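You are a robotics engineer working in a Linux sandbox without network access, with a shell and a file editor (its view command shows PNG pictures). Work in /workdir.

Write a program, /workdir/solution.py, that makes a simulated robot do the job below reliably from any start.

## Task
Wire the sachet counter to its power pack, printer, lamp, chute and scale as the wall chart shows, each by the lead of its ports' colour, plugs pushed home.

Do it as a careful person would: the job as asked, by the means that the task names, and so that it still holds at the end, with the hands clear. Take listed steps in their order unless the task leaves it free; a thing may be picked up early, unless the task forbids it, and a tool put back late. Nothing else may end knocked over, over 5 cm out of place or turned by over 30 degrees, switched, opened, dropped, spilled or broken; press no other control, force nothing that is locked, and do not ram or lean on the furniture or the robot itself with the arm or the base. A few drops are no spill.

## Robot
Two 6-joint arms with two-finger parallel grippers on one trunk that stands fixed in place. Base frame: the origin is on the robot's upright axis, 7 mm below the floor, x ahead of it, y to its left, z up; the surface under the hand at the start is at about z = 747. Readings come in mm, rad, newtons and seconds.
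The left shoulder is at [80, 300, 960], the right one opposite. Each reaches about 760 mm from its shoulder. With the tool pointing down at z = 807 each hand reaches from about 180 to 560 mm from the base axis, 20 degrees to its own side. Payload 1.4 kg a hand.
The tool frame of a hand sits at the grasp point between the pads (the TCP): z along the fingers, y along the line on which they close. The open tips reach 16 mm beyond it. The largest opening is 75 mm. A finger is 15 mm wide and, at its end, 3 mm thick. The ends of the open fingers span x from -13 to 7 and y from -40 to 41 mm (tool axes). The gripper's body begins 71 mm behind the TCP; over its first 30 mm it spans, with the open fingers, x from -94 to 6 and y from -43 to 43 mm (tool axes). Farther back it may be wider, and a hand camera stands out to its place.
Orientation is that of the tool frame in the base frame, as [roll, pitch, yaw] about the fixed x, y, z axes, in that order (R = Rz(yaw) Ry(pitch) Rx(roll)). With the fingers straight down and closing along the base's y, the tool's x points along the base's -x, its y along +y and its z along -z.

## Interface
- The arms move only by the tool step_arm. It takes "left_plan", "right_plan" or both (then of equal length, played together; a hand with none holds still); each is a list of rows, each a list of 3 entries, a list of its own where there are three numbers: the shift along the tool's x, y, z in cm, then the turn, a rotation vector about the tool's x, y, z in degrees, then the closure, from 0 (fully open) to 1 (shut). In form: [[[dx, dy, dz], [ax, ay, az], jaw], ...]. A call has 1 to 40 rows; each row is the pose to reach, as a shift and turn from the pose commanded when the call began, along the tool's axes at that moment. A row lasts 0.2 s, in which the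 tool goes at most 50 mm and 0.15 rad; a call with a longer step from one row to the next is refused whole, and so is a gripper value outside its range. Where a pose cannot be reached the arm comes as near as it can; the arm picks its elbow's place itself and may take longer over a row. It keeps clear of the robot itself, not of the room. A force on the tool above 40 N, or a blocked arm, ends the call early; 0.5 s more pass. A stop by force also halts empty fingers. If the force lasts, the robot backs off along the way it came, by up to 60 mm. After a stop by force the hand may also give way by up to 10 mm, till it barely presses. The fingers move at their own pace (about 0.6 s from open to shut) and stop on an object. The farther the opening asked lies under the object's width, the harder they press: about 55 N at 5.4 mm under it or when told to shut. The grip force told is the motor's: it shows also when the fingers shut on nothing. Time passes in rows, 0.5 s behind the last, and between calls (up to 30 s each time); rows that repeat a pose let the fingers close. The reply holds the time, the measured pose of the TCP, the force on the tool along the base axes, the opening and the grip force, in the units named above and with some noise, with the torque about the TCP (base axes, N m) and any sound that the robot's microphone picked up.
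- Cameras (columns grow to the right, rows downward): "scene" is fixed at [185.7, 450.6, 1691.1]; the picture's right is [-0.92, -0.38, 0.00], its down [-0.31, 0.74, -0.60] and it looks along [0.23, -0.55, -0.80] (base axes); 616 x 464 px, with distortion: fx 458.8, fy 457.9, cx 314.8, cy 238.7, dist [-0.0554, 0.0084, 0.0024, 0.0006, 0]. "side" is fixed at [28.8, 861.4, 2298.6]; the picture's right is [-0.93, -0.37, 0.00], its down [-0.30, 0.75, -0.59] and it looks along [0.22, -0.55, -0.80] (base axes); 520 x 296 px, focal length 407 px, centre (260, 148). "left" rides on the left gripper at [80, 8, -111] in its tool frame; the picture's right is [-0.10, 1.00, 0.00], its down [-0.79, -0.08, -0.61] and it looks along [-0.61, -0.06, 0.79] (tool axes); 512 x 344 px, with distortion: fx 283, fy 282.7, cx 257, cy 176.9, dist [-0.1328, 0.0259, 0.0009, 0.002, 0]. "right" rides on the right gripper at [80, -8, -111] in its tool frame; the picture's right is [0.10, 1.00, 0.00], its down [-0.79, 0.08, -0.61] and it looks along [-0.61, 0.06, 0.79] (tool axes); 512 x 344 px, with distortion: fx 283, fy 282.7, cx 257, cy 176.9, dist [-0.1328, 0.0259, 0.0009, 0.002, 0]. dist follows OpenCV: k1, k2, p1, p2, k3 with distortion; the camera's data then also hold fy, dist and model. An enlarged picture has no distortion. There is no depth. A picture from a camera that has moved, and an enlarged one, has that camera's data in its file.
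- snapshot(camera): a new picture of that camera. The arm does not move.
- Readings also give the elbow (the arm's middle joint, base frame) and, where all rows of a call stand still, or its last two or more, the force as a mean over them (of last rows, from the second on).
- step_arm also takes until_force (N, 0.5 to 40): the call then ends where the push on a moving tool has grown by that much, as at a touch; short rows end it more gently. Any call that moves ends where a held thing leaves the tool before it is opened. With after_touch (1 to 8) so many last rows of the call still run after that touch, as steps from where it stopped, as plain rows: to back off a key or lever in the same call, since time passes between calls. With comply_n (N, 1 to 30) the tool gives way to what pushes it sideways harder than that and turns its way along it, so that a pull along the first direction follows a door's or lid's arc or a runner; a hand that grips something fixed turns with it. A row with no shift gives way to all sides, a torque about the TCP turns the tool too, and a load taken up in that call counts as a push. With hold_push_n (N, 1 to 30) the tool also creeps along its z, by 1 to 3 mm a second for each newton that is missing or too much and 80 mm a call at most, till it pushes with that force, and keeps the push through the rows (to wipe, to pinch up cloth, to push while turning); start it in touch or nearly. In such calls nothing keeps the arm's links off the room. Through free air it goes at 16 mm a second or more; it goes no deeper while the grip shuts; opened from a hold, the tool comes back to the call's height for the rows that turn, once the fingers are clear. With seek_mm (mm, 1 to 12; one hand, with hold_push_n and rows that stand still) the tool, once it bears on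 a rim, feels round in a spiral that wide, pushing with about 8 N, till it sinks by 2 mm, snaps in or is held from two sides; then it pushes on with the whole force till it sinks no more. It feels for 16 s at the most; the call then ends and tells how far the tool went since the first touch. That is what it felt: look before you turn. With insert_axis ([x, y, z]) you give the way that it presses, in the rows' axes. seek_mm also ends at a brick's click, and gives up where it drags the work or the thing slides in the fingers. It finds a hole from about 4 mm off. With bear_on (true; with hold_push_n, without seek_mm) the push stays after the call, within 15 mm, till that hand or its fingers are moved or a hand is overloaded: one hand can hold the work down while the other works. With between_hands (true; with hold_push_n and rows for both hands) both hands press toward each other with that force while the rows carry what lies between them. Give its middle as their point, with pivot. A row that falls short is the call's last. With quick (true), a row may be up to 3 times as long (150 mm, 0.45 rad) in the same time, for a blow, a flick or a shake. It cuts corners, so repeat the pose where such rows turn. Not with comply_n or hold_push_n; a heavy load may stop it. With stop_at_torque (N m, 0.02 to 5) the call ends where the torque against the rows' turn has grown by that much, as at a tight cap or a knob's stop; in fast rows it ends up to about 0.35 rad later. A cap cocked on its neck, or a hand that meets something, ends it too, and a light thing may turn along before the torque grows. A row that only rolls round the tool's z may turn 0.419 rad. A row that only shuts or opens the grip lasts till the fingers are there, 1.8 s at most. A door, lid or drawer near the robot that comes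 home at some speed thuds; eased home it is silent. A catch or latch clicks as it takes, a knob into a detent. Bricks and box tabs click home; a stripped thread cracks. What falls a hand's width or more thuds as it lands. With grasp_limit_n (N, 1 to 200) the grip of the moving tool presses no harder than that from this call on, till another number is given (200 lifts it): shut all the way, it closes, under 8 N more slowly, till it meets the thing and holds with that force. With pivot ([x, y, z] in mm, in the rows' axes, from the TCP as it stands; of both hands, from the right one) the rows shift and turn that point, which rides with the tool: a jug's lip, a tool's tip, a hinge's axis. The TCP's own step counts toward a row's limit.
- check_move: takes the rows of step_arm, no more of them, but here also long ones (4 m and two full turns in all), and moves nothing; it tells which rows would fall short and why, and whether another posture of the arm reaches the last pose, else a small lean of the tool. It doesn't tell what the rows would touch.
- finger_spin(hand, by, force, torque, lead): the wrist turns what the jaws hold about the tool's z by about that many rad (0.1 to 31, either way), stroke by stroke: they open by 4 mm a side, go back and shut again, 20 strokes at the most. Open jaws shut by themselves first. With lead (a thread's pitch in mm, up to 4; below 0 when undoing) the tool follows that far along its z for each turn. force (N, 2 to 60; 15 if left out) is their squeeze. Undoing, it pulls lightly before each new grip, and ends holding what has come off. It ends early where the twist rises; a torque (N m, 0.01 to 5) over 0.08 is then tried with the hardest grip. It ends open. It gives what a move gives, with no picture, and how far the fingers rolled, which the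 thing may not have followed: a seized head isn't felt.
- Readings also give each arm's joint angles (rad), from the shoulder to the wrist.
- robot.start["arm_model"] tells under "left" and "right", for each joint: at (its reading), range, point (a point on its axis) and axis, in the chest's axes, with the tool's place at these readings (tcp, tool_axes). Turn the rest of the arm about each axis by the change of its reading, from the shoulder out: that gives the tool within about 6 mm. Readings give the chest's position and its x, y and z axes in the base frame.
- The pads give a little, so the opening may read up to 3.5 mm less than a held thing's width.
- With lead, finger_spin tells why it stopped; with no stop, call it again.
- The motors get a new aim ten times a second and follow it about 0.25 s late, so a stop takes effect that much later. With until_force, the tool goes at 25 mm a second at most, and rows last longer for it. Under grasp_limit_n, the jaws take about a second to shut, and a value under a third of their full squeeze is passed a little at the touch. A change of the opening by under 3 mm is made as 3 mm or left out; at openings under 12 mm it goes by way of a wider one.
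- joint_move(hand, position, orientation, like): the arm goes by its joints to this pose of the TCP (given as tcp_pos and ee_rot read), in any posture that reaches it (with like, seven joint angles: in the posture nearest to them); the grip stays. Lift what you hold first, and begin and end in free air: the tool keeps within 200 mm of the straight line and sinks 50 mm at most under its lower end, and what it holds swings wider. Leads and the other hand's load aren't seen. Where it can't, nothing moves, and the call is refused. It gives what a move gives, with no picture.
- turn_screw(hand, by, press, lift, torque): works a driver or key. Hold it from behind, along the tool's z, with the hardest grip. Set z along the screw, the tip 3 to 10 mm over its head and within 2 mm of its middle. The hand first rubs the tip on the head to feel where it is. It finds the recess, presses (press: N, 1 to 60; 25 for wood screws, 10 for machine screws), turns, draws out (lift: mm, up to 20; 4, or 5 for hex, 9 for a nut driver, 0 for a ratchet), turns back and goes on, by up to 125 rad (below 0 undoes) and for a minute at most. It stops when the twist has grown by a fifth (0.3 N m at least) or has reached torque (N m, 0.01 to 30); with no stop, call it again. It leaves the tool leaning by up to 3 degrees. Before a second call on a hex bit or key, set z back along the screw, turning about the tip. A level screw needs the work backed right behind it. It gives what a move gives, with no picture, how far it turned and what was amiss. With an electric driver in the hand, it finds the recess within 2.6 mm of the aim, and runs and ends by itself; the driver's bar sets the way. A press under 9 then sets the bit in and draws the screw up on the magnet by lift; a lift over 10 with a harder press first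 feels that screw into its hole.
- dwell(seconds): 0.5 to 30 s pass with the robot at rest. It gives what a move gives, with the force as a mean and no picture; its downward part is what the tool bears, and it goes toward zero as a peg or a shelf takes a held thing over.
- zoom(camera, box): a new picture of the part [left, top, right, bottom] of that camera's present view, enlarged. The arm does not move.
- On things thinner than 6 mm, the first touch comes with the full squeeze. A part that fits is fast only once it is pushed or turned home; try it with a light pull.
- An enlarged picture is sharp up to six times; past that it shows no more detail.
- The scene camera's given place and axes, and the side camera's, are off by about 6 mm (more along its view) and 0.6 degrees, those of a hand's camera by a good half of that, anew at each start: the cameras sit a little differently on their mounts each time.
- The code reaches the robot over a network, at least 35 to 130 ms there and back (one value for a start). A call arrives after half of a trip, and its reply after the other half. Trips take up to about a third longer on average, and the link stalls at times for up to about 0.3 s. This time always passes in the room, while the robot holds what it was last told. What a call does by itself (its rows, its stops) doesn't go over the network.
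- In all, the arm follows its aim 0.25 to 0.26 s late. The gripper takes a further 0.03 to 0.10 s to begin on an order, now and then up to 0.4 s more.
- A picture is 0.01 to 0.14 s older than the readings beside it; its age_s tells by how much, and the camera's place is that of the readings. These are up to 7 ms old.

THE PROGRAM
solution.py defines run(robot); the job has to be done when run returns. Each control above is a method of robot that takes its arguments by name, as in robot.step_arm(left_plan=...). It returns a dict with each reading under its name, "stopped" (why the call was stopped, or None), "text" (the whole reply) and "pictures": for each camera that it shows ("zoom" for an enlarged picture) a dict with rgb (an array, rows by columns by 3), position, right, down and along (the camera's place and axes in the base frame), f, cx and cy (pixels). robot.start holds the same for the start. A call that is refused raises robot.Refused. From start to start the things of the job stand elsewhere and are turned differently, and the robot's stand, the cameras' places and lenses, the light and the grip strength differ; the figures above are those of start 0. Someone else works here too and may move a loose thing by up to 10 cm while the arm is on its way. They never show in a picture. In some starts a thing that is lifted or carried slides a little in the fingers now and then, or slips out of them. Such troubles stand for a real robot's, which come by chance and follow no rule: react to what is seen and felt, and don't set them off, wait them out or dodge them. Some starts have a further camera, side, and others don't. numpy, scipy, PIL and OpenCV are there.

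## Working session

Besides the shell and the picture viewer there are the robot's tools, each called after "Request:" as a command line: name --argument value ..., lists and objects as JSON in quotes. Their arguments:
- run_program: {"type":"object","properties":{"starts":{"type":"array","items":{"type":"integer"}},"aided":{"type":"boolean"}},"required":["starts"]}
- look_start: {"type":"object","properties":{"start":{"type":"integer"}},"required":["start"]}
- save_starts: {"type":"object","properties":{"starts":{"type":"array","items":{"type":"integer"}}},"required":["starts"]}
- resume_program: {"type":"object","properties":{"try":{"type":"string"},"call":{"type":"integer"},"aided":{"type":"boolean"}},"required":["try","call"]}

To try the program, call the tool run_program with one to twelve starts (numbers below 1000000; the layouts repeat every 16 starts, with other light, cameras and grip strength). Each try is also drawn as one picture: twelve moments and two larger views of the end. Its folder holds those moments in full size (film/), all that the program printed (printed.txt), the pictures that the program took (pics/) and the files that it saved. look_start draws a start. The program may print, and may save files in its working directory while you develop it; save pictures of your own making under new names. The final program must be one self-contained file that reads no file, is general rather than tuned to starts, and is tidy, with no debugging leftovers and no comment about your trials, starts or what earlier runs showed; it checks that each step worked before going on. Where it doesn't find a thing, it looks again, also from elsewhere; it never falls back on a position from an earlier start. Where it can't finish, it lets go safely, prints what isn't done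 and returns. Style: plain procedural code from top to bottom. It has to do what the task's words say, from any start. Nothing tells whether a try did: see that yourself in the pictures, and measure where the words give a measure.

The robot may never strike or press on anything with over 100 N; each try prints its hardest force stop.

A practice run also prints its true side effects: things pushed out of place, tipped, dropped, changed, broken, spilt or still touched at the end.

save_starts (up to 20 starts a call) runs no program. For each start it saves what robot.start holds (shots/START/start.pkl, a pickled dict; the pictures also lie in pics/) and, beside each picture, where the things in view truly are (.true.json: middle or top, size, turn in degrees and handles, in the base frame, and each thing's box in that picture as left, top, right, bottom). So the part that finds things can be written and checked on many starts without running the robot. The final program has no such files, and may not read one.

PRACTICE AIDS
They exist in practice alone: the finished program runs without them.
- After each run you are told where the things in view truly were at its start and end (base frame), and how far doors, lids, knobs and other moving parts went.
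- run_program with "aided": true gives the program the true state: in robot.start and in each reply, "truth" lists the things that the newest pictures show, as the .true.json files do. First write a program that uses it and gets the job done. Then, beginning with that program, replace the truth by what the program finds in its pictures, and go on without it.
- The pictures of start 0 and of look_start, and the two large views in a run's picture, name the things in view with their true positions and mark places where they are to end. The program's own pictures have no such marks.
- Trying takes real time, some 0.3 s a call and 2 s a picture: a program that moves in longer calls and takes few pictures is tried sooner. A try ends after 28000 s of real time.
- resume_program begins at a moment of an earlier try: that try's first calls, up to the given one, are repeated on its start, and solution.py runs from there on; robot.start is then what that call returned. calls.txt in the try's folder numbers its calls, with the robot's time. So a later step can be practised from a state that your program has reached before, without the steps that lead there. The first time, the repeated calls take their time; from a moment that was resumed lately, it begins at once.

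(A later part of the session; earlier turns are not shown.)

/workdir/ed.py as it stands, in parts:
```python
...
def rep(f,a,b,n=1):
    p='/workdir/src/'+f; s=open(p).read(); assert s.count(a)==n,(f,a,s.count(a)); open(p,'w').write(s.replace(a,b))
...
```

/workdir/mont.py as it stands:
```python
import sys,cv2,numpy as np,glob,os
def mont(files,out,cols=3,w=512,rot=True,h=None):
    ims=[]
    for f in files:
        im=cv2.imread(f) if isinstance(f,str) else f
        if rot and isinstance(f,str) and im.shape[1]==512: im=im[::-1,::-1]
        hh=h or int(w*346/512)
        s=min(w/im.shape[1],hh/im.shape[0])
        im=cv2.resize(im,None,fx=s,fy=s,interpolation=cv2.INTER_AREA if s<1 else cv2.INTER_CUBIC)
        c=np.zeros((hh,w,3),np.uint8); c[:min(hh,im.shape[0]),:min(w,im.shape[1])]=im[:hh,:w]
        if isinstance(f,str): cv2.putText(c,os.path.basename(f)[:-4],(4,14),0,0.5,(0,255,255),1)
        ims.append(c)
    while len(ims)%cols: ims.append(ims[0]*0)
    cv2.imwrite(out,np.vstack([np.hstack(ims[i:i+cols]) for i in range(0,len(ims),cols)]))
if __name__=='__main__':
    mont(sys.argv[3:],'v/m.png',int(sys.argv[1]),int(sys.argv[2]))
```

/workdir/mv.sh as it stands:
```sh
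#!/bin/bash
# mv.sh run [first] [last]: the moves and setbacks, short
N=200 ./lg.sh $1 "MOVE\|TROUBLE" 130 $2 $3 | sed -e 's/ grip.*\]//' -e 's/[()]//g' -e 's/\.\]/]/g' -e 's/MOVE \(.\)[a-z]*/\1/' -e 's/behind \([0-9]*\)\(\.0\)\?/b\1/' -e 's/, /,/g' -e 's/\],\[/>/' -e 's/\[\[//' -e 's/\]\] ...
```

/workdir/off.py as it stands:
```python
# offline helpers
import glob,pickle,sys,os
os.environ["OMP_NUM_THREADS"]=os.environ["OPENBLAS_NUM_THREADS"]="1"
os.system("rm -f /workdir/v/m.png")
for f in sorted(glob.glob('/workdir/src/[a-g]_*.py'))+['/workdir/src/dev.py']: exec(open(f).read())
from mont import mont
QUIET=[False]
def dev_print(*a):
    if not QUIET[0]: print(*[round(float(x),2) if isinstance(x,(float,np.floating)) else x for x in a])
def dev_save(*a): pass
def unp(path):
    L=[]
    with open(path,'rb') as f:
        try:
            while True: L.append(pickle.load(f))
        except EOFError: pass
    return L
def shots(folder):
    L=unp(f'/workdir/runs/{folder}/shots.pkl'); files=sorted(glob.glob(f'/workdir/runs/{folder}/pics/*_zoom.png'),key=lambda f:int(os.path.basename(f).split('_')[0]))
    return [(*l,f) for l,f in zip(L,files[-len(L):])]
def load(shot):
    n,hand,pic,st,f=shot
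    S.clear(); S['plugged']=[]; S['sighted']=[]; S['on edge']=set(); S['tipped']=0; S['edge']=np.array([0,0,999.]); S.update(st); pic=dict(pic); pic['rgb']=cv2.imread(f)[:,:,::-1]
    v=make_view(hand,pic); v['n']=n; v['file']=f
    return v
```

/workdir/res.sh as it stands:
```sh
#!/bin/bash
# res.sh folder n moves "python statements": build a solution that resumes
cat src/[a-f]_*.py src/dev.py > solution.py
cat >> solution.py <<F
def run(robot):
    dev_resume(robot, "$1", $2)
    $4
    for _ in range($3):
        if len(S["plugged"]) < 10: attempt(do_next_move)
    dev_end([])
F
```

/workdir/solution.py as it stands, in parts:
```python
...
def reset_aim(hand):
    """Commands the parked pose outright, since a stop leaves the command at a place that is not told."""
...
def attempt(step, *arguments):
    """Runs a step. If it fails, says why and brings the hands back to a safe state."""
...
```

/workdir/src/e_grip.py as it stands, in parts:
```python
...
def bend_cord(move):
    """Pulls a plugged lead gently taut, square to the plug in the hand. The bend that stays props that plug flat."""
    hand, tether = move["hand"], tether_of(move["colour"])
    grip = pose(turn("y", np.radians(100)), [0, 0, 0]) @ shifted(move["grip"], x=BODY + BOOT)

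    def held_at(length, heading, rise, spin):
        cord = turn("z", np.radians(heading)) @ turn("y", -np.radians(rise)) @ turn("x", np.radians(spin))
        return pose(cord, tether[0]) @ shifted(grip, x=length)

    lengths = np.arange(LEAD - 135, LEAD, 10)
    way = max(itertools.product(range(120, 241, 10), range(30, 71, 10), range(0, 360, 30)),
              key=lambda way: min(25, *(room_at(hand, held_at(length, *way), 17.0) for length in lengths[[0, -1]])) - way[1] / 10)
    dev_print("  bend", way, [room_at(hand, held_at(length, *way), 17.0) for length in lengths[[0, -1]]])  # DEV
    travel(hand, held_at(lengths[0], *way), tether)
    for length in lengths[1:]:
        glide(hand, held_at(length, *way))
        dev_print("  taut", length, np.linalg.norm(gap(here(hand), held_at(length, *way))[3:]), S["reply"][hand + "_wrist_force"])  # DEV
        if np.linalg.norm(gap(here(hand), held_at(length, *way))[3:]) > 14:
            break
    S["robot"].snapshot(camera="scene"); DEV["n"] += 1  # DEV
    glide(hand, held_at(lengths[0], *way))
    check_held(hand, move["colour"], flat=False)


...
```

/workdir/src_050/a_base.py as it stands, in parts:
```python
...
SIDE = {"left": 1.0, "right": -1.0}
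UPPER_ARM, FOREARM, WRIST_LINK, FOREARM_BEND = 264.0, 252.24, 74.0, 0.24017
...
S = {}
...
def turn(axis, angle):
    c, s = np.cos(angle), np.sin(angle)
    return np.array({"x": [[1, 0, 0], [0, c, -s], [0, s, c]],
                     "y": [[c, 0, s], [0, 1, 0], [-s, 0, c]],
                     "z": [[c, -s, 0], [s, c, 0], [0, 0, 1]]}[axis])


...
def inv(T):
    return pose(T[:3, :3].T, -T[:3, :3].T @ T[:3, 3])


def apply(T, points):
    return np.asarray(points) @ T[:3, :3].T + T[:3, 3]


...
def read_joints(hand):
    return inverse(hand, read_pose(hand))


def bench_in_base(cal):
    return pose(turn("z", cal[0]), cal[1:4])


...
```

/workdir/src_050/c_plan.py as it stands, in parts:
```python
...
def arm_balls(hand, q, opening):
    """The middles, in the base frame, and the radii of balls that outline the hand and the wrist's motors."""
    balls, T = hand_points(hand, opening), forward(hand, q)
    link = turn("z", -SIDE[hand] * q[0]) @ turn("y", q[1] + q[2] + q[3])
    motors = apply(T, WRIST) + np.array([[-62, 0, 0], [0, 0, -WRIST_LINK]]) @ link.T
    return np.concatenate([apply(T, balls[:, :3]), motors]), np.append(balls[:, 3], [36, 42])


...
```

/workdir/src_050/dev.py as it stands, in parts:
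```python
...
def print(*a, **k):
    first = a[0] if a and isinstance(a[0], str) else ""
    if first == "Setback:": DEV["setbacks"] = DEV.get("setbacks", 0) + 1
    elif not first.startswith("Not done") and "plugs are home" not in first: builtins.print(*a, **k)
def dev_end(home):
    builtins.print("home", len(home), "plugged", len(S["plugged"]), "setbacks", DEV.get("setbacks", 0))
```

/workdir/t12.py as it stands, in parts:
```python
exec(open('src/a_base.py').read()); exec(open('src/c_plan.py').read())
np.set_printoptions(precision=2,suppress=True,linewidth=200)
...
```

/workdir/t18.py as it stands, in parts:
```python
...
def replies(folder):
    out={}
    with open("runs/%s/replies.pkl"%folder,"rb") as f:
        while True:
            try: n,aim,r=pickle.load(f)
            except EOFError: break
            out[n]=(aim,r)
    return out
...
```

Request:
resume_program --try "032_start215" --call 930 --aided true

```text
start 215: the program ran to its end; ended at 1227 s after 121 calls; force stops 0; side effects: none; picture: runs/051_start215/film.png
truly, at the start (base frame, mm): black lead middle [423.0, 242.0, 753.0]; black plug middle [415.0, 429.0, 755.0], turned 53.0 degrees; black plug middle [317.0, 62.0, 755.0], turned 142.0 degrees; white lead middle [394.0, 228.0, 752.0]; white plug middle [376.0, 422.0, 755.0], turned -21.0 degrees; white plug middle [450.0, 38.0, 755.0], turned -174.0 degrees; yellow lead middle [246.0, 99.0, 751.0]; yellow plug middle [291.0, 270.0, 755.0], turned -64.0 degrees; yellow plug middle [350.0, -77.0, 755.0], turned -126.0 degrees; red lead middle [493.0, 92.0, 751.0]; red plug middle [494.0, 308.0, 755.0], turned -4.0 degrees; red plug middle [548.0, -115.0, 755.0], turned -153.0 degrees; blue lead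 middle [375.0, 150.0, 751.0]; blue plug middle [289.0, 341.0, 755.0], turned 43.0 degrees; blue plug middle [433.0, -53.0, 755.0], turned -142.0 degrees; large check weight middle [457.0, 573.0, 780.0], turned 9.0 degrees
truly, at the end (base frame, mm): black lead middle [373.0, 375.0, 769.0]; black plug middle [461.0, 485.0, 788.0], turned -80.0 degrees; black plug middle [490.0, 289.0, 788.0], turned -82.0 degrees; white lead middle [384.0, 284.0, 763.0]; white plug middle [476.0, 383.0, 788.0], turned -80.0 degrees; white plug middle [498.0, 239.0, 788.0], turned -80.0 degrees; yellow lead middle [411.0, 93.0, 768.0]; yellow plug middle [508.0, 191.0, 788.0], turned -82.0 degrees; yellow plug middle [534.0, 23.0, 788.0], turned -81.0 degrees; red lead middle [429.0, 22.0, 767.0]; red plug middle [516.0, 141.0, 788.0], turned -81.0 degrees; red plug middle [547.0, -63.0, 788.0], turned -82.0 degrees; blue lead middle [400.0, -154.0, 771.0]; blue plug middle [319.0, -31.0, 759.0], turned 150.0 degrees; blue plug middle [565.0, -180.0, 788.0], turned -81.0 degrees; large check weight middle [457.0, 573.0, 780.0], turned 9.0 degrees
home 0 plugged 9 setbacks 1
```

```bash
cd /workdir && grep "MOVE\|shut\|bend\|taut\|laid\|TROUBLE\|>>" runs/051_start215/log.txt | cut -c1-130; ls runs/051_start215/pics/*scene.png; ls runs/051_start215/dbg; python3 - <<'E'
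import cv2,numpy as np,glob
r='runs/051_start215'
ims=[cv2.resize(cv2.imread(f),(640,482))[40:440] for f in sorted(glob.glob(r+'/pics/*scene.png'))[-2:]]
ims+=[cv2.resize(cv2.imread(f)[:,500:1010],(640,400)) for f in sorted(glob.glob(r+'/dbg/*map.jpg'))]
ims.append(cv2.imread(r+'/film.png')[600:,640:])
while len(ims)%2: ims.append(ims[0]*0)
cv2.imwrite('v/m.png',np.vstack([np.hstack(ims[i:i+2]) for i in range(0,len(ims),2)]))
E
```

```text
[1107.4|949] MOVE right blue 4 behind 0 [array([-190., -300.,   75.]), array([-210., -285.,   40.])] grip [ 0.  0. -1.] 21 
[1124.5|960]   shut 12.1 -0.64
[1126.1|961]   bend (170, 30, 150) [65.42212050291624, 38.94544215083884]
[1133.0|965]   taut 300.0 4.42 [0.7, -0.7, -0.2]
[1133.7|966]   taut 310.0 4.94 [1.5, -0.8, -2.3]
[1134.5|967]   taut 320.0 6.15 [0.6, -1.8, -2.6]
[1135.3|968]   taut 330.0 5.58 [1.1, -1.1, -1.4]
[1136.0|969]   taut 340.0 5.52 [1.4, -1.0, -2.4]
[1136.8|970]   taut 350.0 4.27 [1.0, -0.3, -1.7]
[1137.6|971]    >> ['the right forearm leant on something, up to 7 N']
[1137.6|971]   taut 360.0 6.51 [2.9, -2.2, -1.7]
[1138.4|972]    >> ['the right forearm leant on something, up to 26 N']
[1138.4|972]   taut 370.0 19.48 [7.3, -4.5, -1.0]
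[1139.8|974]    >> ['the right forearm leant on something, up to 28 N']
[1148.2|979]   laid 62.0 [ 0.53 -0.14 -0.2   0.8   1.13 -0.03] 12.1
[1166.7|1001] MOVE right blue 4 behind 0 [array([-221., -288.,   40.])] grip [ 0.7  0.  -0.7] 22 
[1177.0|1007] TROUBLE the blue plug is not where it was expected
[1196.5|1030] MOVE right blue 4 behind 0 [array([-222., -288.,   45.]), array([-230., -185.,   80.])] grip [ 0.  0. -1.] 24 
[1217.5|1043]   shut 20.0 3.12
[1224.0|1048]   laid 62.0 [ 0.85 -0.2   0.14  3.14  2.23  1.35] 20.0
runs/051_start215/pics/1032_scene.png
0949_map.jpg
1001_map.jpg
1007_fit.jpg
1030_map.jpg
```

View /workdir/v/m.png

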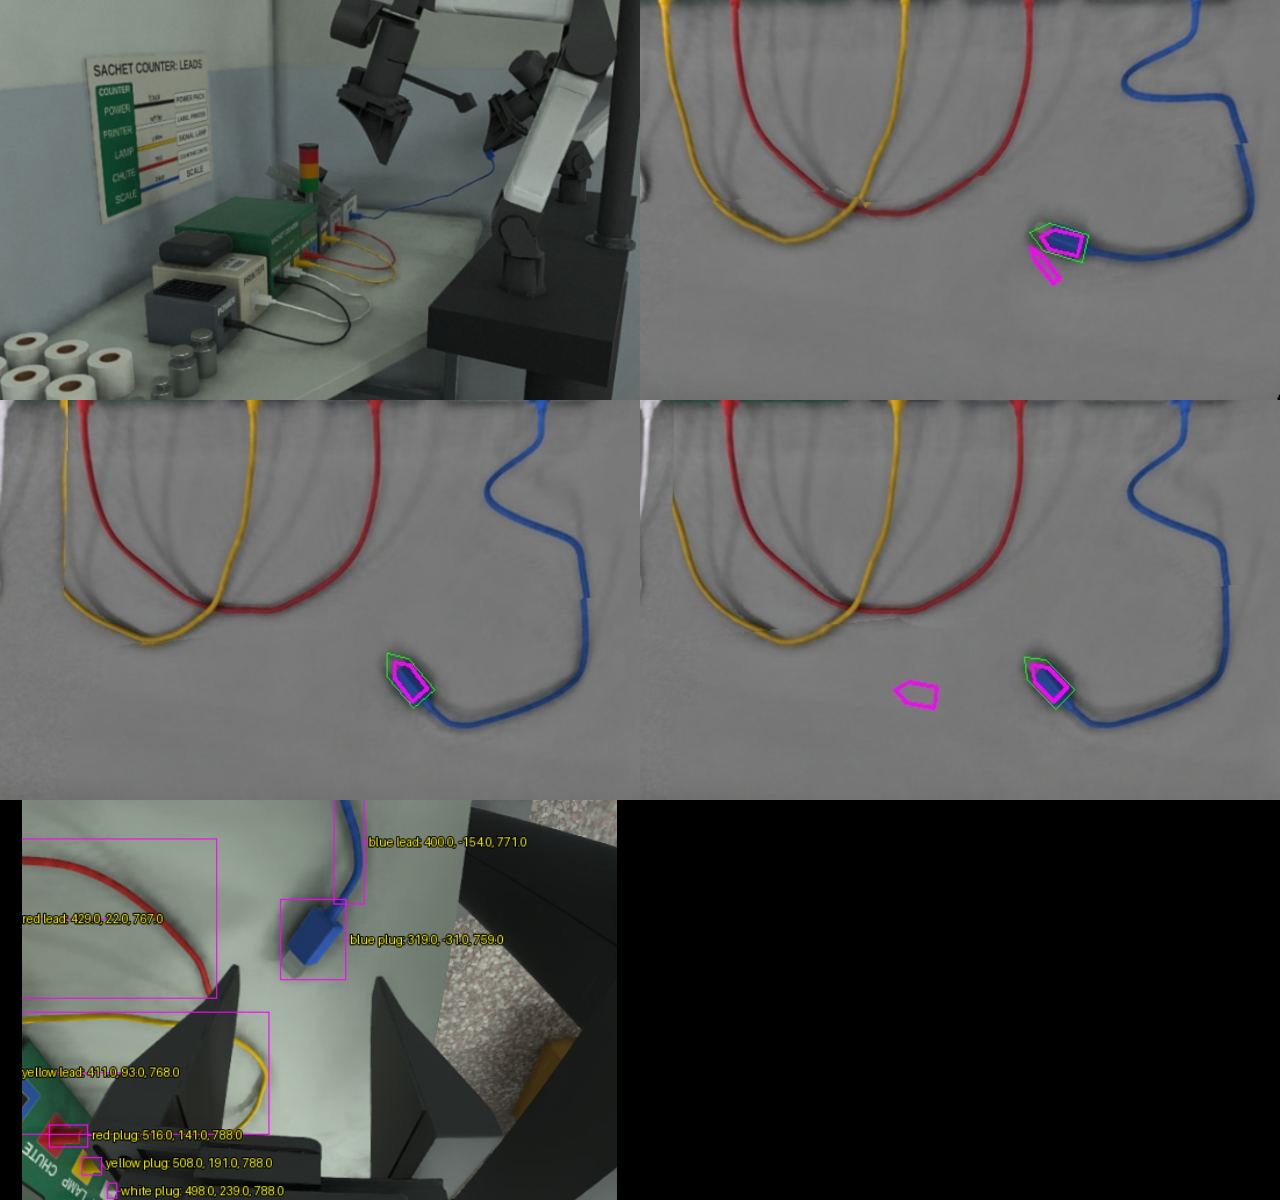

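```bash
cd /workdir && cat > t66.py <<'E'
exec(open('off.py').read())
load(shots('051_start215')[0])
print(S['cal'][:14])
for n,aim,r in unp('runs/051_start215/replies.pkl'):
    if 964<n<975:
        S['reply']=r; q=read_joints('right'); B=inv(bench_in_base(S['cal']))
        P,R=arm_balls('right',q,17)
        print(n,q,'elbow',r['right_elbow'],apply(B,r['right_elbow']).round(),'motors',apply(B,P[-3:]).round().tolist())
E
python3 t66.py; grep -l "leant" runs/*/log.txt
```

```text
[   0.2   500.73  210.19  786.69  100.     50.      0.    -50.   -100.    297.19  194.72 -170.04 -257.18 -375.49]
965 [ 0.51 -0.74  2.62  0.42  1.89  0.91] elbow [-78.0, -378.1, 1155.2] [-683. -463.  369.] motors [[-391.0, -368.0, 302.0], [-352.0, -355.0, 349.0], [-444.0, -385.0, 351.0]]
966 [ 0.54 -0.79  2.62  0.48  1.91  0.93] elbow [-82.9, -386.0, 1146.0] [-689. -470.  359.] motors [[-401.0, -367.0, 304.0], [-362.0, -353.0, 350.0], [-452.0, -385.0, 354.0]]
967 [ 0.57 -0.82  2.61  0.54  1.93  0.95] elbow [-85.9, -394.1, 1139.0] [-694. -477.  352.] motors [[-409.0, -366.0, 309.0], [-369.0, -350.0, 354.0], [-459.0, -385.0, 360.0]]
968 [ 0.61 -0.86  2.59  0.6   1.96  0.98] elbow [-87.0, -402.7, 1133.1] [-697. -485.  346.] motors [[-417.0, -363.0, 315.0], [-378.0, -346.0, 360.0], [-466.0, -385.0, 366.0]]
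969 [ 0.66 -0.89  2.57  0.66  2.    1.02] elbow [-85.9, -413.1, 1126.0] [-698. -496.  339.] motors [[-427.0, -361.0, 319.0], [-388.0, -341.0, 363.0], [-474.0, -384.0, 371.0]]
970 [ 0.71 -0.91  2.55  0.72  2.04  1.06] elbow [-82.0, -423.2, 1122.0] [-696. -507.  335.] motors [[-434.0, -358.0, 325.0], [-396.0, -337.0, 369.0], [-480.0, -384.0, 378.0]]
971 [ 0.76 -0.92  2.53  0.78  2.07  1.1 ] elbow [-78.9, -431.0, 1119.1] [-694. -515.  332.] motors [[-441.0, -357.0, 330.0], [-403.0, -333.0, 373.0], [-484.0, -384.0, 384.0]]
972 [ 0.76 -0.93  2.51  0.85  2.11  1.15] elbow [-78.9, -432.0, 1117.9] [-694. -516.  331.] motors [[-445.0, -359.0, 333.0], [-406.0, -334.0, 373.0], [-486.0, -385.0, 389.0]]
974 [ 0.49 -0.73  2.62  0.4   1.89  0.9 ] elbow [-77.1, -372.8, 1158.1] [-681. -458.  371.] motors [[-388.0, -370.0, 300.0], [-348.0, -357.0, 346.0], [-440.0, -386.0, 350.0]]
runs/024_start43/log.txt
runs/051_start215/log.txt
```

```bash
cd /workdir && grep "leant" runs/024_start43/log.txt | cut -c1-150; python3 - <<'E'
from ed import *
rep('c_plan.py','''outline the hand and the wrist's motors."""''','''outline the hand, the wrist's motors and the elbow."""''')
rep('c_plan.py','''    return np.concatenate([apply(T, balls[:, :3]), motors]), np.append(balls[:, 3], [36, 42])''','''    elbow = turn("z", -SIDE[hand] * q[0]) @ [20 + UPPER_ARM * np.sin(q[1]), 0, UPPER_ARM * np.cos(q[1])] + [60, 300 * SIDE[hand], 960]
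    return np.vstack([apply(T, balls[:, :3]), motors, elbow]), np.append(balls[:, 3], [36, 42, 50])''')
rep('e_grip.py','range(30, 71, 10)','range(45, 76, 10)')
E
cat > t67.py <<'E'
exec(open('off.py').read())
for d in sorted(glob.glob('runs/048_*')+glob.glob('runs/041_*')):
    f=os.path.basename(d); L=unp(d+'/shots.pkl'); S.update(L[-1][3]); B=inv(bench_in_base(S['cal']))
    R=unp(d+'/replies.pkl'); e=apply(B,[r['right_elbow'] for n,a,r in R])
    q1=min(min(a['right'][1],a['left'][1]) for n,a,r in R)
    err=max(np.linalg.norm(arm_balls('right',a['right'],17)[0][-1]-r['right_elbow']) for n,a,r in R[:40])
    print(f,e[:,1].min().round(),round(q1,2),round(err),end='; ')
E
python3 t67.py; ./res.sh 032_start215 930 2 "pass"
```

```text
[1046.4|906]    >> ['the left forearm leant on something, up to 13 N', 'stopped in row 4 (left hand): the arm was blocked; the commanded pose is now t
041_start2996 -418.0 -0.39 8; 041_start2997 -336.0 -0.39 6; 041_start2998 -334.0 -0.39 7; 041_start2999 -441.0 -0.39 6; 041_start3000 -347.0 -0.39 6; 041_start3003 -358.0 -0.39 7; 041_start3004 -313.0 -0.39 5; 041_start3005 -462.0 -0.39 7; 041_start3008 -373.0 -0.45 4; 041_start3009 -321.0 -0.39 6; 041_start3015 -442.0 -0.39 6; 041_start3019 -358.0 -0.39 6; 048_start3005 -383.0 -0.39 7; 048_start3021 -416.0 -0.39 6; 048_start3023 -346.0 -0.39 4; 048_start3028 -375.0 -0.39 6; 048_start3029 -337.0 -0.39 5; 048_start3030 -334.0 -0.39 5; 048_start3031 -440.0 -0.39 5; 048_start3032 -364.0 -0.39 5; 048_start3035 -368.0 -0.39 6; 048_start3037 -383.0 -0.39 5; 048_start3047 -442.0 -0.39 5; 048_start3051 -357.0 -0.39 5; 
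```

Request:
resume_program --try "032_start215" --call 930 --aided true

```text
start 215: the program ran to its end; ended at 1192 s after 92 calls; force stops 0; side effects: none; picture: runs/052_start215/film.png
truly, at the start (base frame, mm): black lead middle [423.0, 242.0, 753.0]; black plug middle [415.0, 429.0, 755.0], turned 53.0 degrees; black plug middle [317.0, 62.0, 755.0], turned 142.0 degrees; white lead middle [394.0, 228.0, 752.0]; white plug middle [376.0, 422.0, 755.0], turned -21.0 degrees; white plug middle [450.0, 38.0, 755.0], turned -174.0 degrees; yellow lead middle [246.0, 99.0, 751.0]; yellow plug middle [291.0, 270.0, 755.0], turned -64.0 degrees; yellow plug middle [350.0, -77.0, 755.0], turned -126.0 degrees; red lead middle [493.0, 92.0, 751.0]; red plug middle [494.0, 308.0, 755.0], turned -4.0 degrees; red plug middle [548.0, -115.0, 755.0], turned -153.0 degrees; blue lead middle [375.0, 150.0, 751.0]; blue plug middle [289.0, 341.0, 755.0], turned 43.0 degrees; blue plug middle [433.0, -53.0, 755.0], turned -142.0 degrees; large check weight middle [457.0, 573.0, 780.0], turned 9.0 degrees
truly, at the end (base frame, mm): black lead middle [373.0, 375.0, 769.0]; black plug middle [461.0, 485.0, 788.0], turned -80.0 degrees; black plug middle [490.0, 289.0, 788.0], turned -82.0 degrees; white lead middle [384.0, 284.0, 763.0]; white plug middle [476.0, 383.0, 788.0], turned -80.0 degrees; white plug middle [498.0, 239.0, 788.0], turned -80.0 degrees; yellow lead middle [411.0, 93.0, 768.0]; yellow plug middle [508.0, 191.0, 788.0], turned -82.0 degrees; yellow plug middle [534.0, 23.0, 788.0], turned -81.0 degrees; red lead middle [429.0, 22.0, 767.0]; red plug middle [516.0, 141.0, 788.0], turned -81.0 degrees; red plug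 middle [547.0, -63.0, 788.0], turned -82.0 degrees; blue lead middle [401.0, -214.0, 775.0]; blue plug middle [335.0, -141.0, 757.0], turned 105.0 degrees; blue plug middle [564.0, -180.0, 789.0], turned -81.0 degrees; large check weight middle [457.0, 573.0, 780.0], turned 9.0 degrees
home 0 plugged 9 setbacks 1
```

```bash
cd /workdir && cat > bd.sh <<'F'
#!/bin/bash
grep "MOVE\|shut\|bend\|taut\|laid\|TROUBLE\|>>" runs/$1/log.txt | cut -c1-130 | awk '/taut/{printf "%s:%s ", $3, $4; next} {print}'
python3 - <<E
import cv2,numpy as np,glob
r='runs/$1'
ims=[cv2.resize(cv2.imread(f),(640,482))[40:440] for f in sorted(glob.glob(r+'/pics/*scene.png'))[-2:]]
ims+=[cv2.resize(cv2.imread(f)[:,${2:-500}:${2:-500}+510],(640,400)) for f in sorted(glob.glob(r+'/dbg/*map.jpg'))]
ims.append(cv2.imread(r+'/film.png')[600:,640:])
while len(ims)%3: ims.append(ims[0]*0)
cv2.imwrite('v/m.png',cv2.resize(np.vstack([np.hstack(ims[i:i+3]) for i in range(0,len(ims),3)]),None,fx=0.66,fy=0.66,interpolation=cv2.INTER_AREA))
E
F
chmod +x bd.sh; ./bd.sh 052_start215
```

```text
[1107.2|949] MOVE right blue 4 behind 0 [array([-190., -300.,   75.]), array([-210., -285.,   40.])] grip [ 0.  0. -1.] 21 
[1122.9|959]   shut 12.1 -0.2
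[1124.4|960]   bend (160, 45, 150) [71.95485807151312, 34.27094550204903]
300.0:7.71 310.0:7.78 320.0:7.52 330.0:7.0 340.0:7.09 350.0:7.42 360.0:6.01 370.0:7.41 380.0:9.79 390.0:12.33 400.0:17.48 [1149.0|981]   laid 62.0 [ 0.12  0.56 -0.14 -1.2  -0.79 -0.82] 12.1
[1167.5|1003] MOVE right blue 4 behind 0 [array([-232., -301.,    0.])] grip [ 0.7  0.1 -0.7] 22 s12
[1186.1|1016]    >> ["right hand out of reach, approached as far as the arm can: row 2 (row 2: the arm would meet the robot's body
[1187.2|1017]   shut 16.5 2.44
[1188.0|1018]    >> ["right hand out of reach, approached as far as the arm can: row 1 (row 1: the arm would meet the robot's body
[1188.0|1018] TROUBLE the right arm did not get through
```

View /workdir/v/m.png

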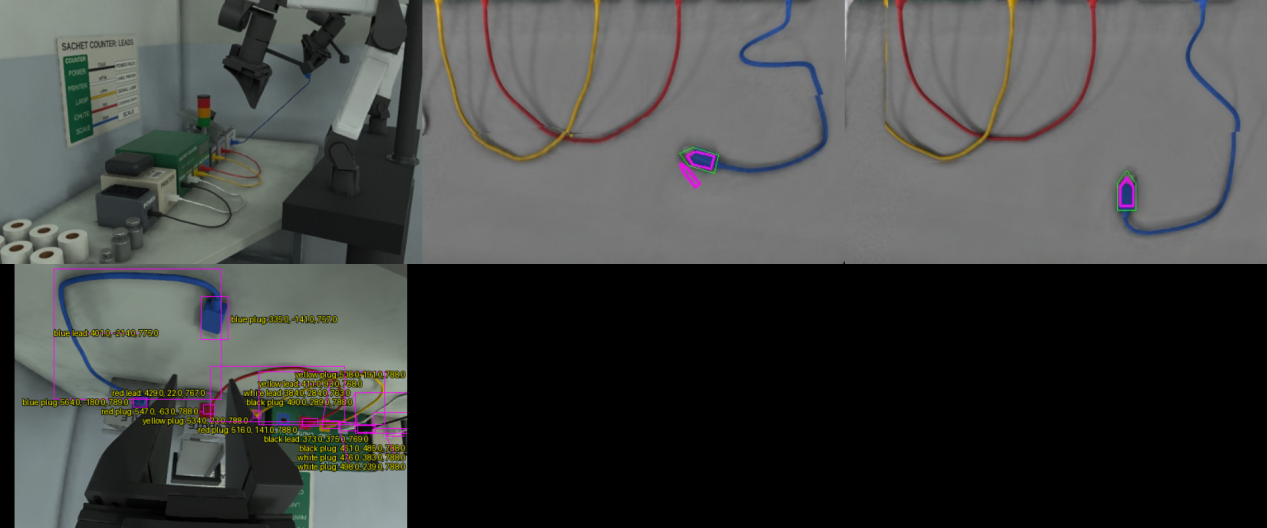

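```bash
cd /workdir && cat > t68.py <<'E'
exec(open('off.py').read())
for f in sys.argv[1:]:
    last=None
    for n,hand,pic,st in unp(f'runs/{f}/shots.pkl'):
        key=(tuple(st.get('on edge',[])),tuple(st['plugged']))
        if key!=last and n<1500: print(n,*key,end='; ')
        last=key
    print()
E
python3 t68.py 041_start3005 024_start43; grep -h "dev_resume(robot, \"" runs/04[2-7]*/solution.py runs/02[5-7]*/solution.py
```

```text
6 () (); 131 () (8,); 191 () (6, 8); 281 () (1, 6, 8); 374 () (1, 3, 6, 8); 465 () (1, 3, 5, 6, 8); 511 () (1, 3, 5, 6, 8, 9); 800 (4,) (1, 3, 5, 6, 8, 9); 844 () (1, 3, 5, 6, 8, 9); 881 (4,) (1, 3, 5, 6, 8, 9); 922 () (1, 3, 5, 6, 8, 9); 960 (4,) (1, 3, 5, 6, 8, 9); 997 () (1, 3, 5, 6, 8, 9); 1037 (4,) (1, 3, 5, 6, 8, 9); 1088 (4,) (1, 3, 5, 6, 7, 8, 9); 1137 (4,) (1, 2, 3, 5, 6, 7, 8, 9); 1327 () (1, 2, 3, 5, 6, 7, 8, 9); 1365 (4,) (1, 2, 3, 5, 6, 7, 8, 9); 1403 () (1, 2, 3, 5, 6, 7, 8, 9); 1491 () (0, 1, 2, 3, 5, 6, 7, 8, 9); 
6 () (); 169 () (8,); 219 () (3, 8); 309 () (3, 6, 8); 414 () (1, 3, 6, 8); 473 () (1, 3, 5, 6, 8); 571 () (1, 3, 5, 6, 8, 9); 
    dev_resume(robot, "041_start3005", 525)
    dev_resume(robot, "032_start215", 780)
    dev_resume(robot, "024_start43", 585)
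    dev_resume(robot, "032_start215", 780)
    dev_resume(robot, "032_start215", 780)
    dev_resume(robot, "028_start24", 812)
    dev_resume(robot, "024_start43", 680)
    dev_resume(robot, "024_start43", 759)
    dev_resume(robot, "024_start43", 759)
```

```bash
cd /workdir && ./res.sh 041_start3005 1326 4 "S['on edge'].add(4); S['tried'] = []; S['plugged'].append(0); S['plugged'].remove(0)"; ./mv.sh 041_start3005 780 1500 | head -30;  ./mv.sh 024_start43 580 1000 | head
```

```text
 ! MISS blue lead
[815] l blue 4 b0 -61,-138,5>-90,-335,-80 102 
[859] r blue 4 b0 -84,-326,-80>-170,-285,-60 20 
[896] l blue 4 b0 -165,-315,-95>-170,-435,-40 36 
[937] r blue 4 b0 -174,-388,-85>-170,-360,-100 30 
[975] r blue 4 b0 -172,-359,-90>-110,-310,-40 96 
[1012] r blue 4 b0 -98,-305,-40>-110,-335,-40 61 
[1052] l yellow 7 b0 -226,-310,-95 95 
[1103] r yellow 2 b0 -244,149,100 11 
[1152] r blue 4 b206 -192,-260,102>-186,-388,80 111 
[1192] r blue 4 b135 -178,-243,9>-233,-272,40 139 
[1229] r blue 4 b165 -239,-271,88>-219,-397,80 126 
[1266] r blue 4 b120 -258,-307,37>-222,-437,40 110 
[1305] r blue 4 b0 -134,-364,30>-230,-260,20 75 
[1342] r blue 4 b0 -245,-256,65 39  ! MISS blue lead
[1380] l blue 4 b0 -251,-252,70>-210,-210,0 88 
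[1418] l black 0 b195 -141,129,-101>-104,307,-80 72 
[1456] l black 0 b0 -132,104,-65 10 

[586] r blue 4 b180 -95,-163,88>-121,-337,80 87 
[623] r blue 4 b180 -160,-301,78>-179,-362,100 45 
[660] r blue 4 b0 -89,-170,45 14 s-12 ! MISS blue lead
[696] r blue 4 b0 -77,-162,45 28  ! MISS blue lead
[733] l blue 4 b0 -79,-158,45>-170,-110,100 42 
[775] r blue 4 b0 -167,-104,90 8  ! MISS blue lead
[812] r blue 4 b0 -173,-105,90>-150,-60,-20 21 
[852] r blue 4 b0 -160,-55,40 41  ! MISS blue lead
[889] l blue 4 b0 -158,-57,40>-210,-60,140 55  ! left arm did not get through
```

```bash
cd /workdir && tail -5 runs/044*/solution.py | head -2;  tail -5 runs/042*/solution.py | head -2; ./res.sh 041_start3005 799 4 "pass"
```

```text
    dev_resume(robot, "024_start43", 585)
    dev_redo('right','blue',4,180,(-95,-163,88),(-121,-337,80),0,24,-12)
    dev_resume(robot, "041_start3005", 525)
    dev_redo('left','blue',4,135,(-131,-127,109),(-173,-222,40),0,24)
```

Request:
resume_program --try "041_start3005" --call 799 --aided true

```text
start 3005: the program ran to its end; ended at 1304 s after 220 calls; force stops 0; side effects: none; picture: runs/053_start3005/film.png
truly, at the start (base frame, mm): black lead middle [317.0, 108.0, 739.0]; black plug middle [268.0, 310.0, 743.0], turned 28.0 degrees; black plug middle [315.0, -105.0, 743.0], turned -177.0 degrees; white lead middle [382.0, 210.0, 739.0]; white plug middle [305.0, 409.0, 743.0], turned 17.0 degrees; white plug middle [402.0, 6.0, 743.0], turned 164.0 degrees; yellow lead middle [272.0, 1.0, 739.0]; yellow plug middle [227.0, 214.0, 743.0], turned 8.0 degrees; yellow plug middle [306.0, -214.0, 743.0], turned -171.0 degrees; red lead middle [439.0, 50.0, 739.0]; red plug middle [418.0, 266.0, 743.0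], turned 14.0 degrees; red plug middle [434.0, -168.0, 743.0], turned -179.0 degrees; blue lead middle [343.0, -3.0, 739.0]; blue plug middle [341.0, 211.0, 743.0], turned 2.0 degrees; blue plug middle [413.0, -196.0, 743.0], turned -137.0 degrees; large check weight middle [432.0, 499.0, 769.0], turned 6.0 degrees
truly, at the end (base frame, mm): black lead middle [342.0, 248.0, 753.0]; black plug middle [432.0, 410.0, 777.0], turned -83.0 degrees; black plug middle [351.0, 39.0, 743.0], turned -168.0 degrees; white lead middle [353.0, 225.0, 756.0]; white plug middle [443.0, 308.0, 777.0], turned -85.0 degrees; white plug middle [458.0, 162.0, 777.0], turned -80.0 degrees; yellow lead middle [366.0, 18.0, 757.0]; yellow plug middle [467.0, 114.0, 777.0], turned -84.0 degrees; yellow plug middle [485.0, -55.0, 777.0], turned -84.0 degrees; red lead middle [381.0, -59.0, 762.0]; red plug middle [472.0, 64.0, 777.0], turned -83.0 degrees; red plug middle [494.0, -142.0, 777.0], turned -84.0 degrees; blue lead middle [404.0, -121.0, 761.0]; blue plug middle [477.0, 15.0, 776.0], turned 96.0 degrees; blue plug middle [506.0, -258.0, 777.0], turned -85.0 degrees; large check weight middle [432.0, 499.0, 769.0], turned 6.0 degrees
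home 0 plugged 9 setbacks 0
```

```bash
cd /workdir && ./bd.sh 053_start3005 | head -8; cat > res2.sh <<'F'
#!/bin/bash
# res2.sh folder reffolder picnumber moves "statements": resume a run that has no log (state from cache/s63_START.pkl)
s=${1#*start}
python3 - <<E
import glob,os
ns=sorted(int(os.path.basename(f).split('_')[0]) for f in glob.glob('runs/$1/pics/*_zoom.png'))
calls=[l.split()[0] for l in open('runs/$1/calls.txt') if 'zoom' in l]
print('resume at call',int(calls[ns.index($3)])-1,len(ns),len(calls))
E
cat src/[a-f]_*.py src/dev.py > solution.py
cat >> solution.py <<G
def run(robot):
    S.clear(); S.update(pickle.load(open("/workdir/cache/s63_$s.pkl", "rb"))); S["robot"] = robot; S["reply"] = robot.start
    S["lens"] = pickle.load(open("/workdir/runs/$2/lens.pkl", "rb"))
    for hand in SIDE: reset_aim(hand)
    $5
    for _ in range($4):
        if len(S["plugged"]) < 10: attempt(do_next_move)
    dev_end([])
G
F
chmod +x res2.sh; cp cache/s63.pkl cache/s63_4004.pkl; ./res2.sh 049_start4004 050_start4004 1241 6 "S['plugged'] = [0,1,2,3,4,5,7,8,9]"
```

```text
[1022.7|817] MOVE left blue 4 behind 0 [array([ -62., -138.,    5.]), array([-110., -235.,  -20.])] grip [ 0.5  0.  -0.9] 59 
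[1047.4|828]   shut 12.1 -0.03
[1049.2|829]   bend (120, 45, 90) [62.52314543604331, 94.48918371940019]
300.0:4.82 310.0:6.44 320.0:5.08 330.0:4.81 340.0:4.53 350.0:5.85 360.0:7.04 370.0:8.16 380.0:11.2 390.0:16.55 [1076.5|849]   laid 62.0 [ 0.32 -0.02  0.03 -0.28  0.57 -0.44] 12.0
[1098.8|872] MOVE left blue 4 behind 0 [array([-123., -209., -115.])] grip [ 0.7  0.  -0.7] 39 
[1125.0|886]   shut 16.1 1.54
[1146.3|900]    >> ['heard: snap']
[1168.5|923] MOVE left yellow 7 behind 0 [array([-226., -309.,  -95.])] grip [ 0.7  0.  -0.7] 106 
resume at call 1177 677 677
```

Request:
resume_program --try "049_start4004" --call 1177 --aided true

```text
start 4004: the program ran to its end; ended at 1648 s after 251 calls; force stops 0; side effects: none; picture: runs/054_start4004/film.png
truly, at the start (base frame, mm): black lead middle [275.0, 197.0, 739.0]; black plug middle [337.0, 383.0, 743.0], turned -54.0 degrees; black plug middle [296.0, -15.0, 743.0], turned -174.0 degrees; white lead middle [426.0, 105.0, 742.0]; white plug middle [369.0, 289.0, 743.0], turned 48.0 degrees; white plug middle [413.0, -107.0, 743.0], turned -180.0 degrees; yellow lead middle [196.0, -22.0, 738.0]; yellow plug middle [250.0, 186.0, 743.0], turned -8.0 degrees; yellow plug middle [221.0, -216.0, 743.0], turned -129.0 degrees; red lead middle [438.0, 47.0, 740.0]; red plug middle [462.0, 262.0, 743.0], turned -13.0 degrees; red plug middle [455.0, -169.0, 743.0], turned -168.0 degrees; blue lead middle [447.0, 134.0, 739.0]; blue plug middle [405.0, 347.0, 743.0], turned 13.0 degrees; blue plug middle [462.0, -81.0, 743.0], turned 174.0 degrees; large check weight middle [460.0, 463.0, 769.0], turned 3.0 degrees
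truly, at the end (base frame, mm): black lead middle [366.0, 242.0, 757.0]; black plug middle [456.0, 374.0, 776.0], turned -84.0 degrees; black plug middle [467.0, 178.0, 776.0], turned -88.0 degrees; white lead middle [317.0, 144.0, 756.0]; white plug middle [333.0, 134.0, 758.0], turned -90.0 degrees; white plug middle [470.0, 127.0, 777.0], turned -86.0 degrees; yellow lead middle [371.0, -5.0, 757.0]; yellow plug middle [476.0, 78.0, 777.0], turned -86.0 degrees; yellow plug middle [486.0, -92.0, 777.0], turned -86.0 degrees; red lead middle [383.0, -63.0, 755.0]; red plug middle [479.0, 28.0, 777.0], turned -87.0 degrees; red plug middle [492.0, -179.0, 777.0], turned -87.0 degrees; blue lead middle [397.0, -165.0, 757.0]; blue plug middle [482.0, -23.0, 776.0], turned -85.0 degrees; blue plug middle [498.0, -296.0, 776.0], turned -88.0 degrees; large check weight middle [460.0, 463.0, 769.0], turned 3.0 degrees
home 0 plugged 9 setbacks 0
```

```bash
cd /workdir && ./bd.sh 054_start4004 150
```

```text
[1373.4|22] MOVE left white 6 behind 120.0 [array([-175.,   88.,   71.]), array([-211.,  122.,   80.])] grip [-0.  0. -1.] 67 
[1396.1|32]   shut 1.7 0.26
[1400.4|36]   laid 24 [-0.32  0.04  0.29  2.28 -2.68  0.92] 1.7
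[1419.3|58] MOVE left white 6 behind 0 [array([-155.,  201.,   -5.]), array([-70., 190.,  40.])] grip [ 0.3 -0.4 -0.9] 39 
[1440.9|71]   shut 12.0 0.88
[1449.4|77]   laid 62.0 [ 0.09  0.35  0.08 -2.    0.5  -1.66] 12.0
[1466.7|99] MOVE left white 6 behind 116.0 [array([-118.,  156.,   68.]), array([-179.,  140.,   40.])] grip [-0.  0. -1.] 116 
[1485.9|110]   shut 2.2 1.19
[1491.5|115]   laid 24 [ 1.22 -2.49  0.55 14.42  2.08  3.97] 2.0
[1512.6|138] MOVE left white 6 behind 176.0 [array([-184.,   97.,   73.]), array([-221.,   67.,   80.])] grip [-0.  0. -1.] 126 
[1533.9|150]   shut 2.0 -0.05
[1538.2|154]   laid 24 [-0.    0.5  -0.17  0.16 -0.18  0.94] 2.0
[1557.8|176] MOVE left white 6 behind 76.0 [array([-191.,  164.,  105.]), array([-177.,   15.,  100.])] grip [-0.3  0.  -1. ] 105 
[1578.5|189]   shut 2.5 -1.29
[1586.3|195]   laid 62.0 [ 0.69 -0.26  0.33  3.27 -0.89  9.04] 2.5
[1604.1|217] MOVE right white 6 behind 0 [array([-133.,   47.,  -90.]), array([-190.,   65.,  -20.])] grip [-0.3  0.  -1. ] 49 
[1620.6|227]   shut 12.0 -1.57
[1622.4|228]   bend (170, 45, 60) [76.62671744057411, 57.04027606636792]
300.0:13.04 310.0:12.59 320.0:10.92 330.0:8.23 340.0:4.98 350.0:3.32 360.0:4.22 370.0:5.31 380.0:8.28 390.0:11.5 400.0:17.09 [1644.5|248]   laid 62.0 [-0.16 -0.07  0.28  0.49  0.93  2.03] 12.0
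```

View /workdir/v/m.png

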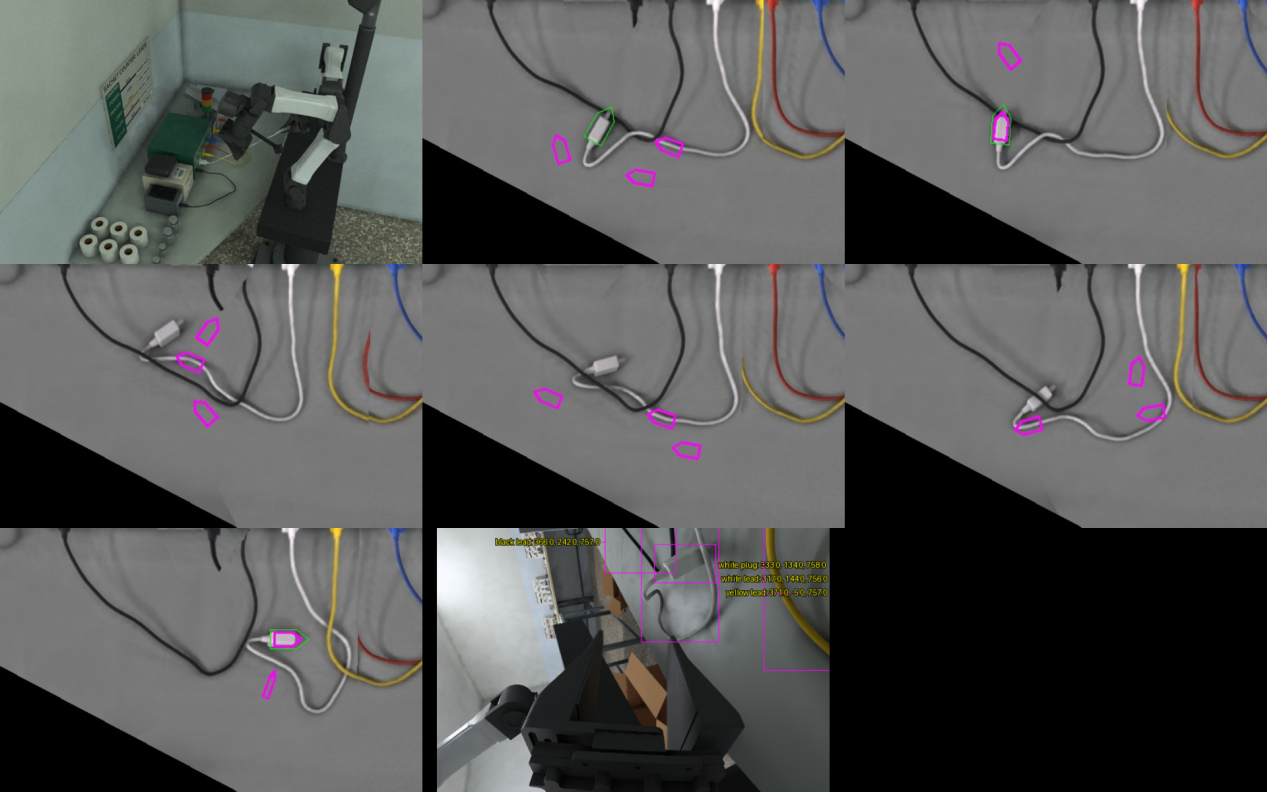

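```bash
cd /workdir && tail -3 runs/054_start4004/calls.txt; ./res2.sh 049_start4004 050_start4004 1241 3 "S['plugged'] = [0,1,2,3,4,5,7,8,9]" >/dev/null
```

```text
1426 1645.7 s step_arm
1427 1646.7 s step_arm
1428 1648.0 s step_arm
```

Request:
resume_program --try "054_start4004" --call 1428 --aided true

```text
start 4004: the program ran to its end; ended at 1739 s after 87 calls; force stops 0; side effects: none; picture: runs/055_start4004/film.png
truly, at the start (base frame, mm): black lead middle [275.0, 197.0, 739.0]; black plug middle [337.0, 383.0, 743.0], turned -54.0 degrees; black plug middle [296.0, -15.0, 743.0], turned -174.0 degrees; white lead middle [426.0, 105.0, 742.0]; white plug middle [369.0, 289.0, 743.0], turned 48.0 degrees; white plug middle [413.0, -107.0, 743.0], turned -180.0 degrees; yellow lead middle [196.0, -22.0, 738.0]; yellow plug middle [250.0, 186.0, 743.0], turned -8.0 degrees; yellow plug middle [221.0, -216.0, 743.0], turned -129.0 degrees; red lead middle [438.0, 47.0, 740.0]; red plug middle [462.0, 262.0, 743.0], turned -13.0 degrees; red plug middle [455.0, -169.0, 743.0], turned -168.0 degrees; blue lead middle [447.0, 134.0, 739.0]; blue plug middle [405.0, 347.0, 743.0], turned 13.0 degrees; blue plug middle [462.0, -81.0, 743.0], turned 174.0 degrees; large check weight middle [460.0, 463.0, 769.0], turned 3.0 degrees
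truly, at the end (base frame, mm): black lead middle [365.0, 243.0, 757.0]; black plug middle [456.0, 374.0, 776.0], turned -84.0 degrees; black plug middle [467.0, 178.0, 776.0], turned -88.0 degrees; white lead middle [352.0, 125.0, 758.0]; white plug middle [420.0, 135.0, 754.0], turned -12.0 degrees; white plug middle [470.0, 127.0, 777.0], turned -85.0 degrees; yellow lead middle [371.0, -5.0, 757.0]; yellow plug middle [476.0, 78.0, 777.0], turned -86.0 degrees; yellow plug middle [486.0, -92.0, 777.0], turned -86.0 degrees; red lead middle [383.0, -63.0, 755.0]; red plug middle [479.0, 28.0, 777.0], turned -87.0 degrees; red plug middle [492.0, -179.0, 777.0], turned -87.0 degrees; blue lead middle [397.0, -165.0, 757.0]; blue plug middle [482.0, -23.0, 776.0], turned -85.0 degrees; blue plug middle [498.0, -296.0, 776.0], turned -88.0 degrees; large check weight middle [460.0, 463.0, 769.0], turned 3.0 degrees
home 0 plugged 9 setbacks 2
```

```bash
cd /workdir && ./bd.sh 055_start4004 150; python3 mont.py 3 420 $(ls runs/055_start4004/dbg/*fit.jpg | head -3) >/dev/null; cp v/m.png v/m2.png;  ./bd.sh 055_start4004 150 > /dev/null; python3 -c "
import cv2,numpy as np
a=cv2.imread('v/m.png');b=cv2.imread('v/m2.png');w=min(a.shape[1],b.shape[1]);cv2.imwrite('v/m.png',np.vstack([a[:,:w],b[:,:w]]))"
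```

```text
[1665.3|22] MOVE left white 6 behind 206.0 [array([-226.,   78.,  133.]), array([-174.,   12.,  100.])] grip [-0.  0. -1.] 69 
[1688.6|34]   shut 2.2 0.85
[1693.7|38]   laid 24 [-0.01  0.81 -0.11 -1.76  1.43 -0.21] 2.2
[1711.6|60] TROUBLE no lead can be taken as it lies
[1731.5|83] TROUBLE no lead can be taken as it liesls: cannot access 'runs/055_start4004/dbg/*fit.jpg': No such file or directory
Traceback (most recent call last):
  File "/workdir/mont.py", line 16, in <module>
    mont(sys.argv[3:],'v/m.png',int(sys.argv[1]),int(sys.argv[2]))
    ~~~~^^^^^^^^^^^^^^^^^^^^^^^^^^^^^^^^^^^^^^^^^^^^^^^^^^^^^^^^^^
  File "/workdir/mont.py", line 14, in mont
    cv2.imwrite(out,np.vstack([np.hstack(ims[i:i+cols]) for i in range(0,len(ims),cols)]))
                    ~~~~~~~~~^^^^^^^^^^^^^^^^^^^^^^^^^^^^^^^^^^^^^^^^^^^^^^^^^^^^^^^^^^^^
ValueError: need at least one array to concatenate
```

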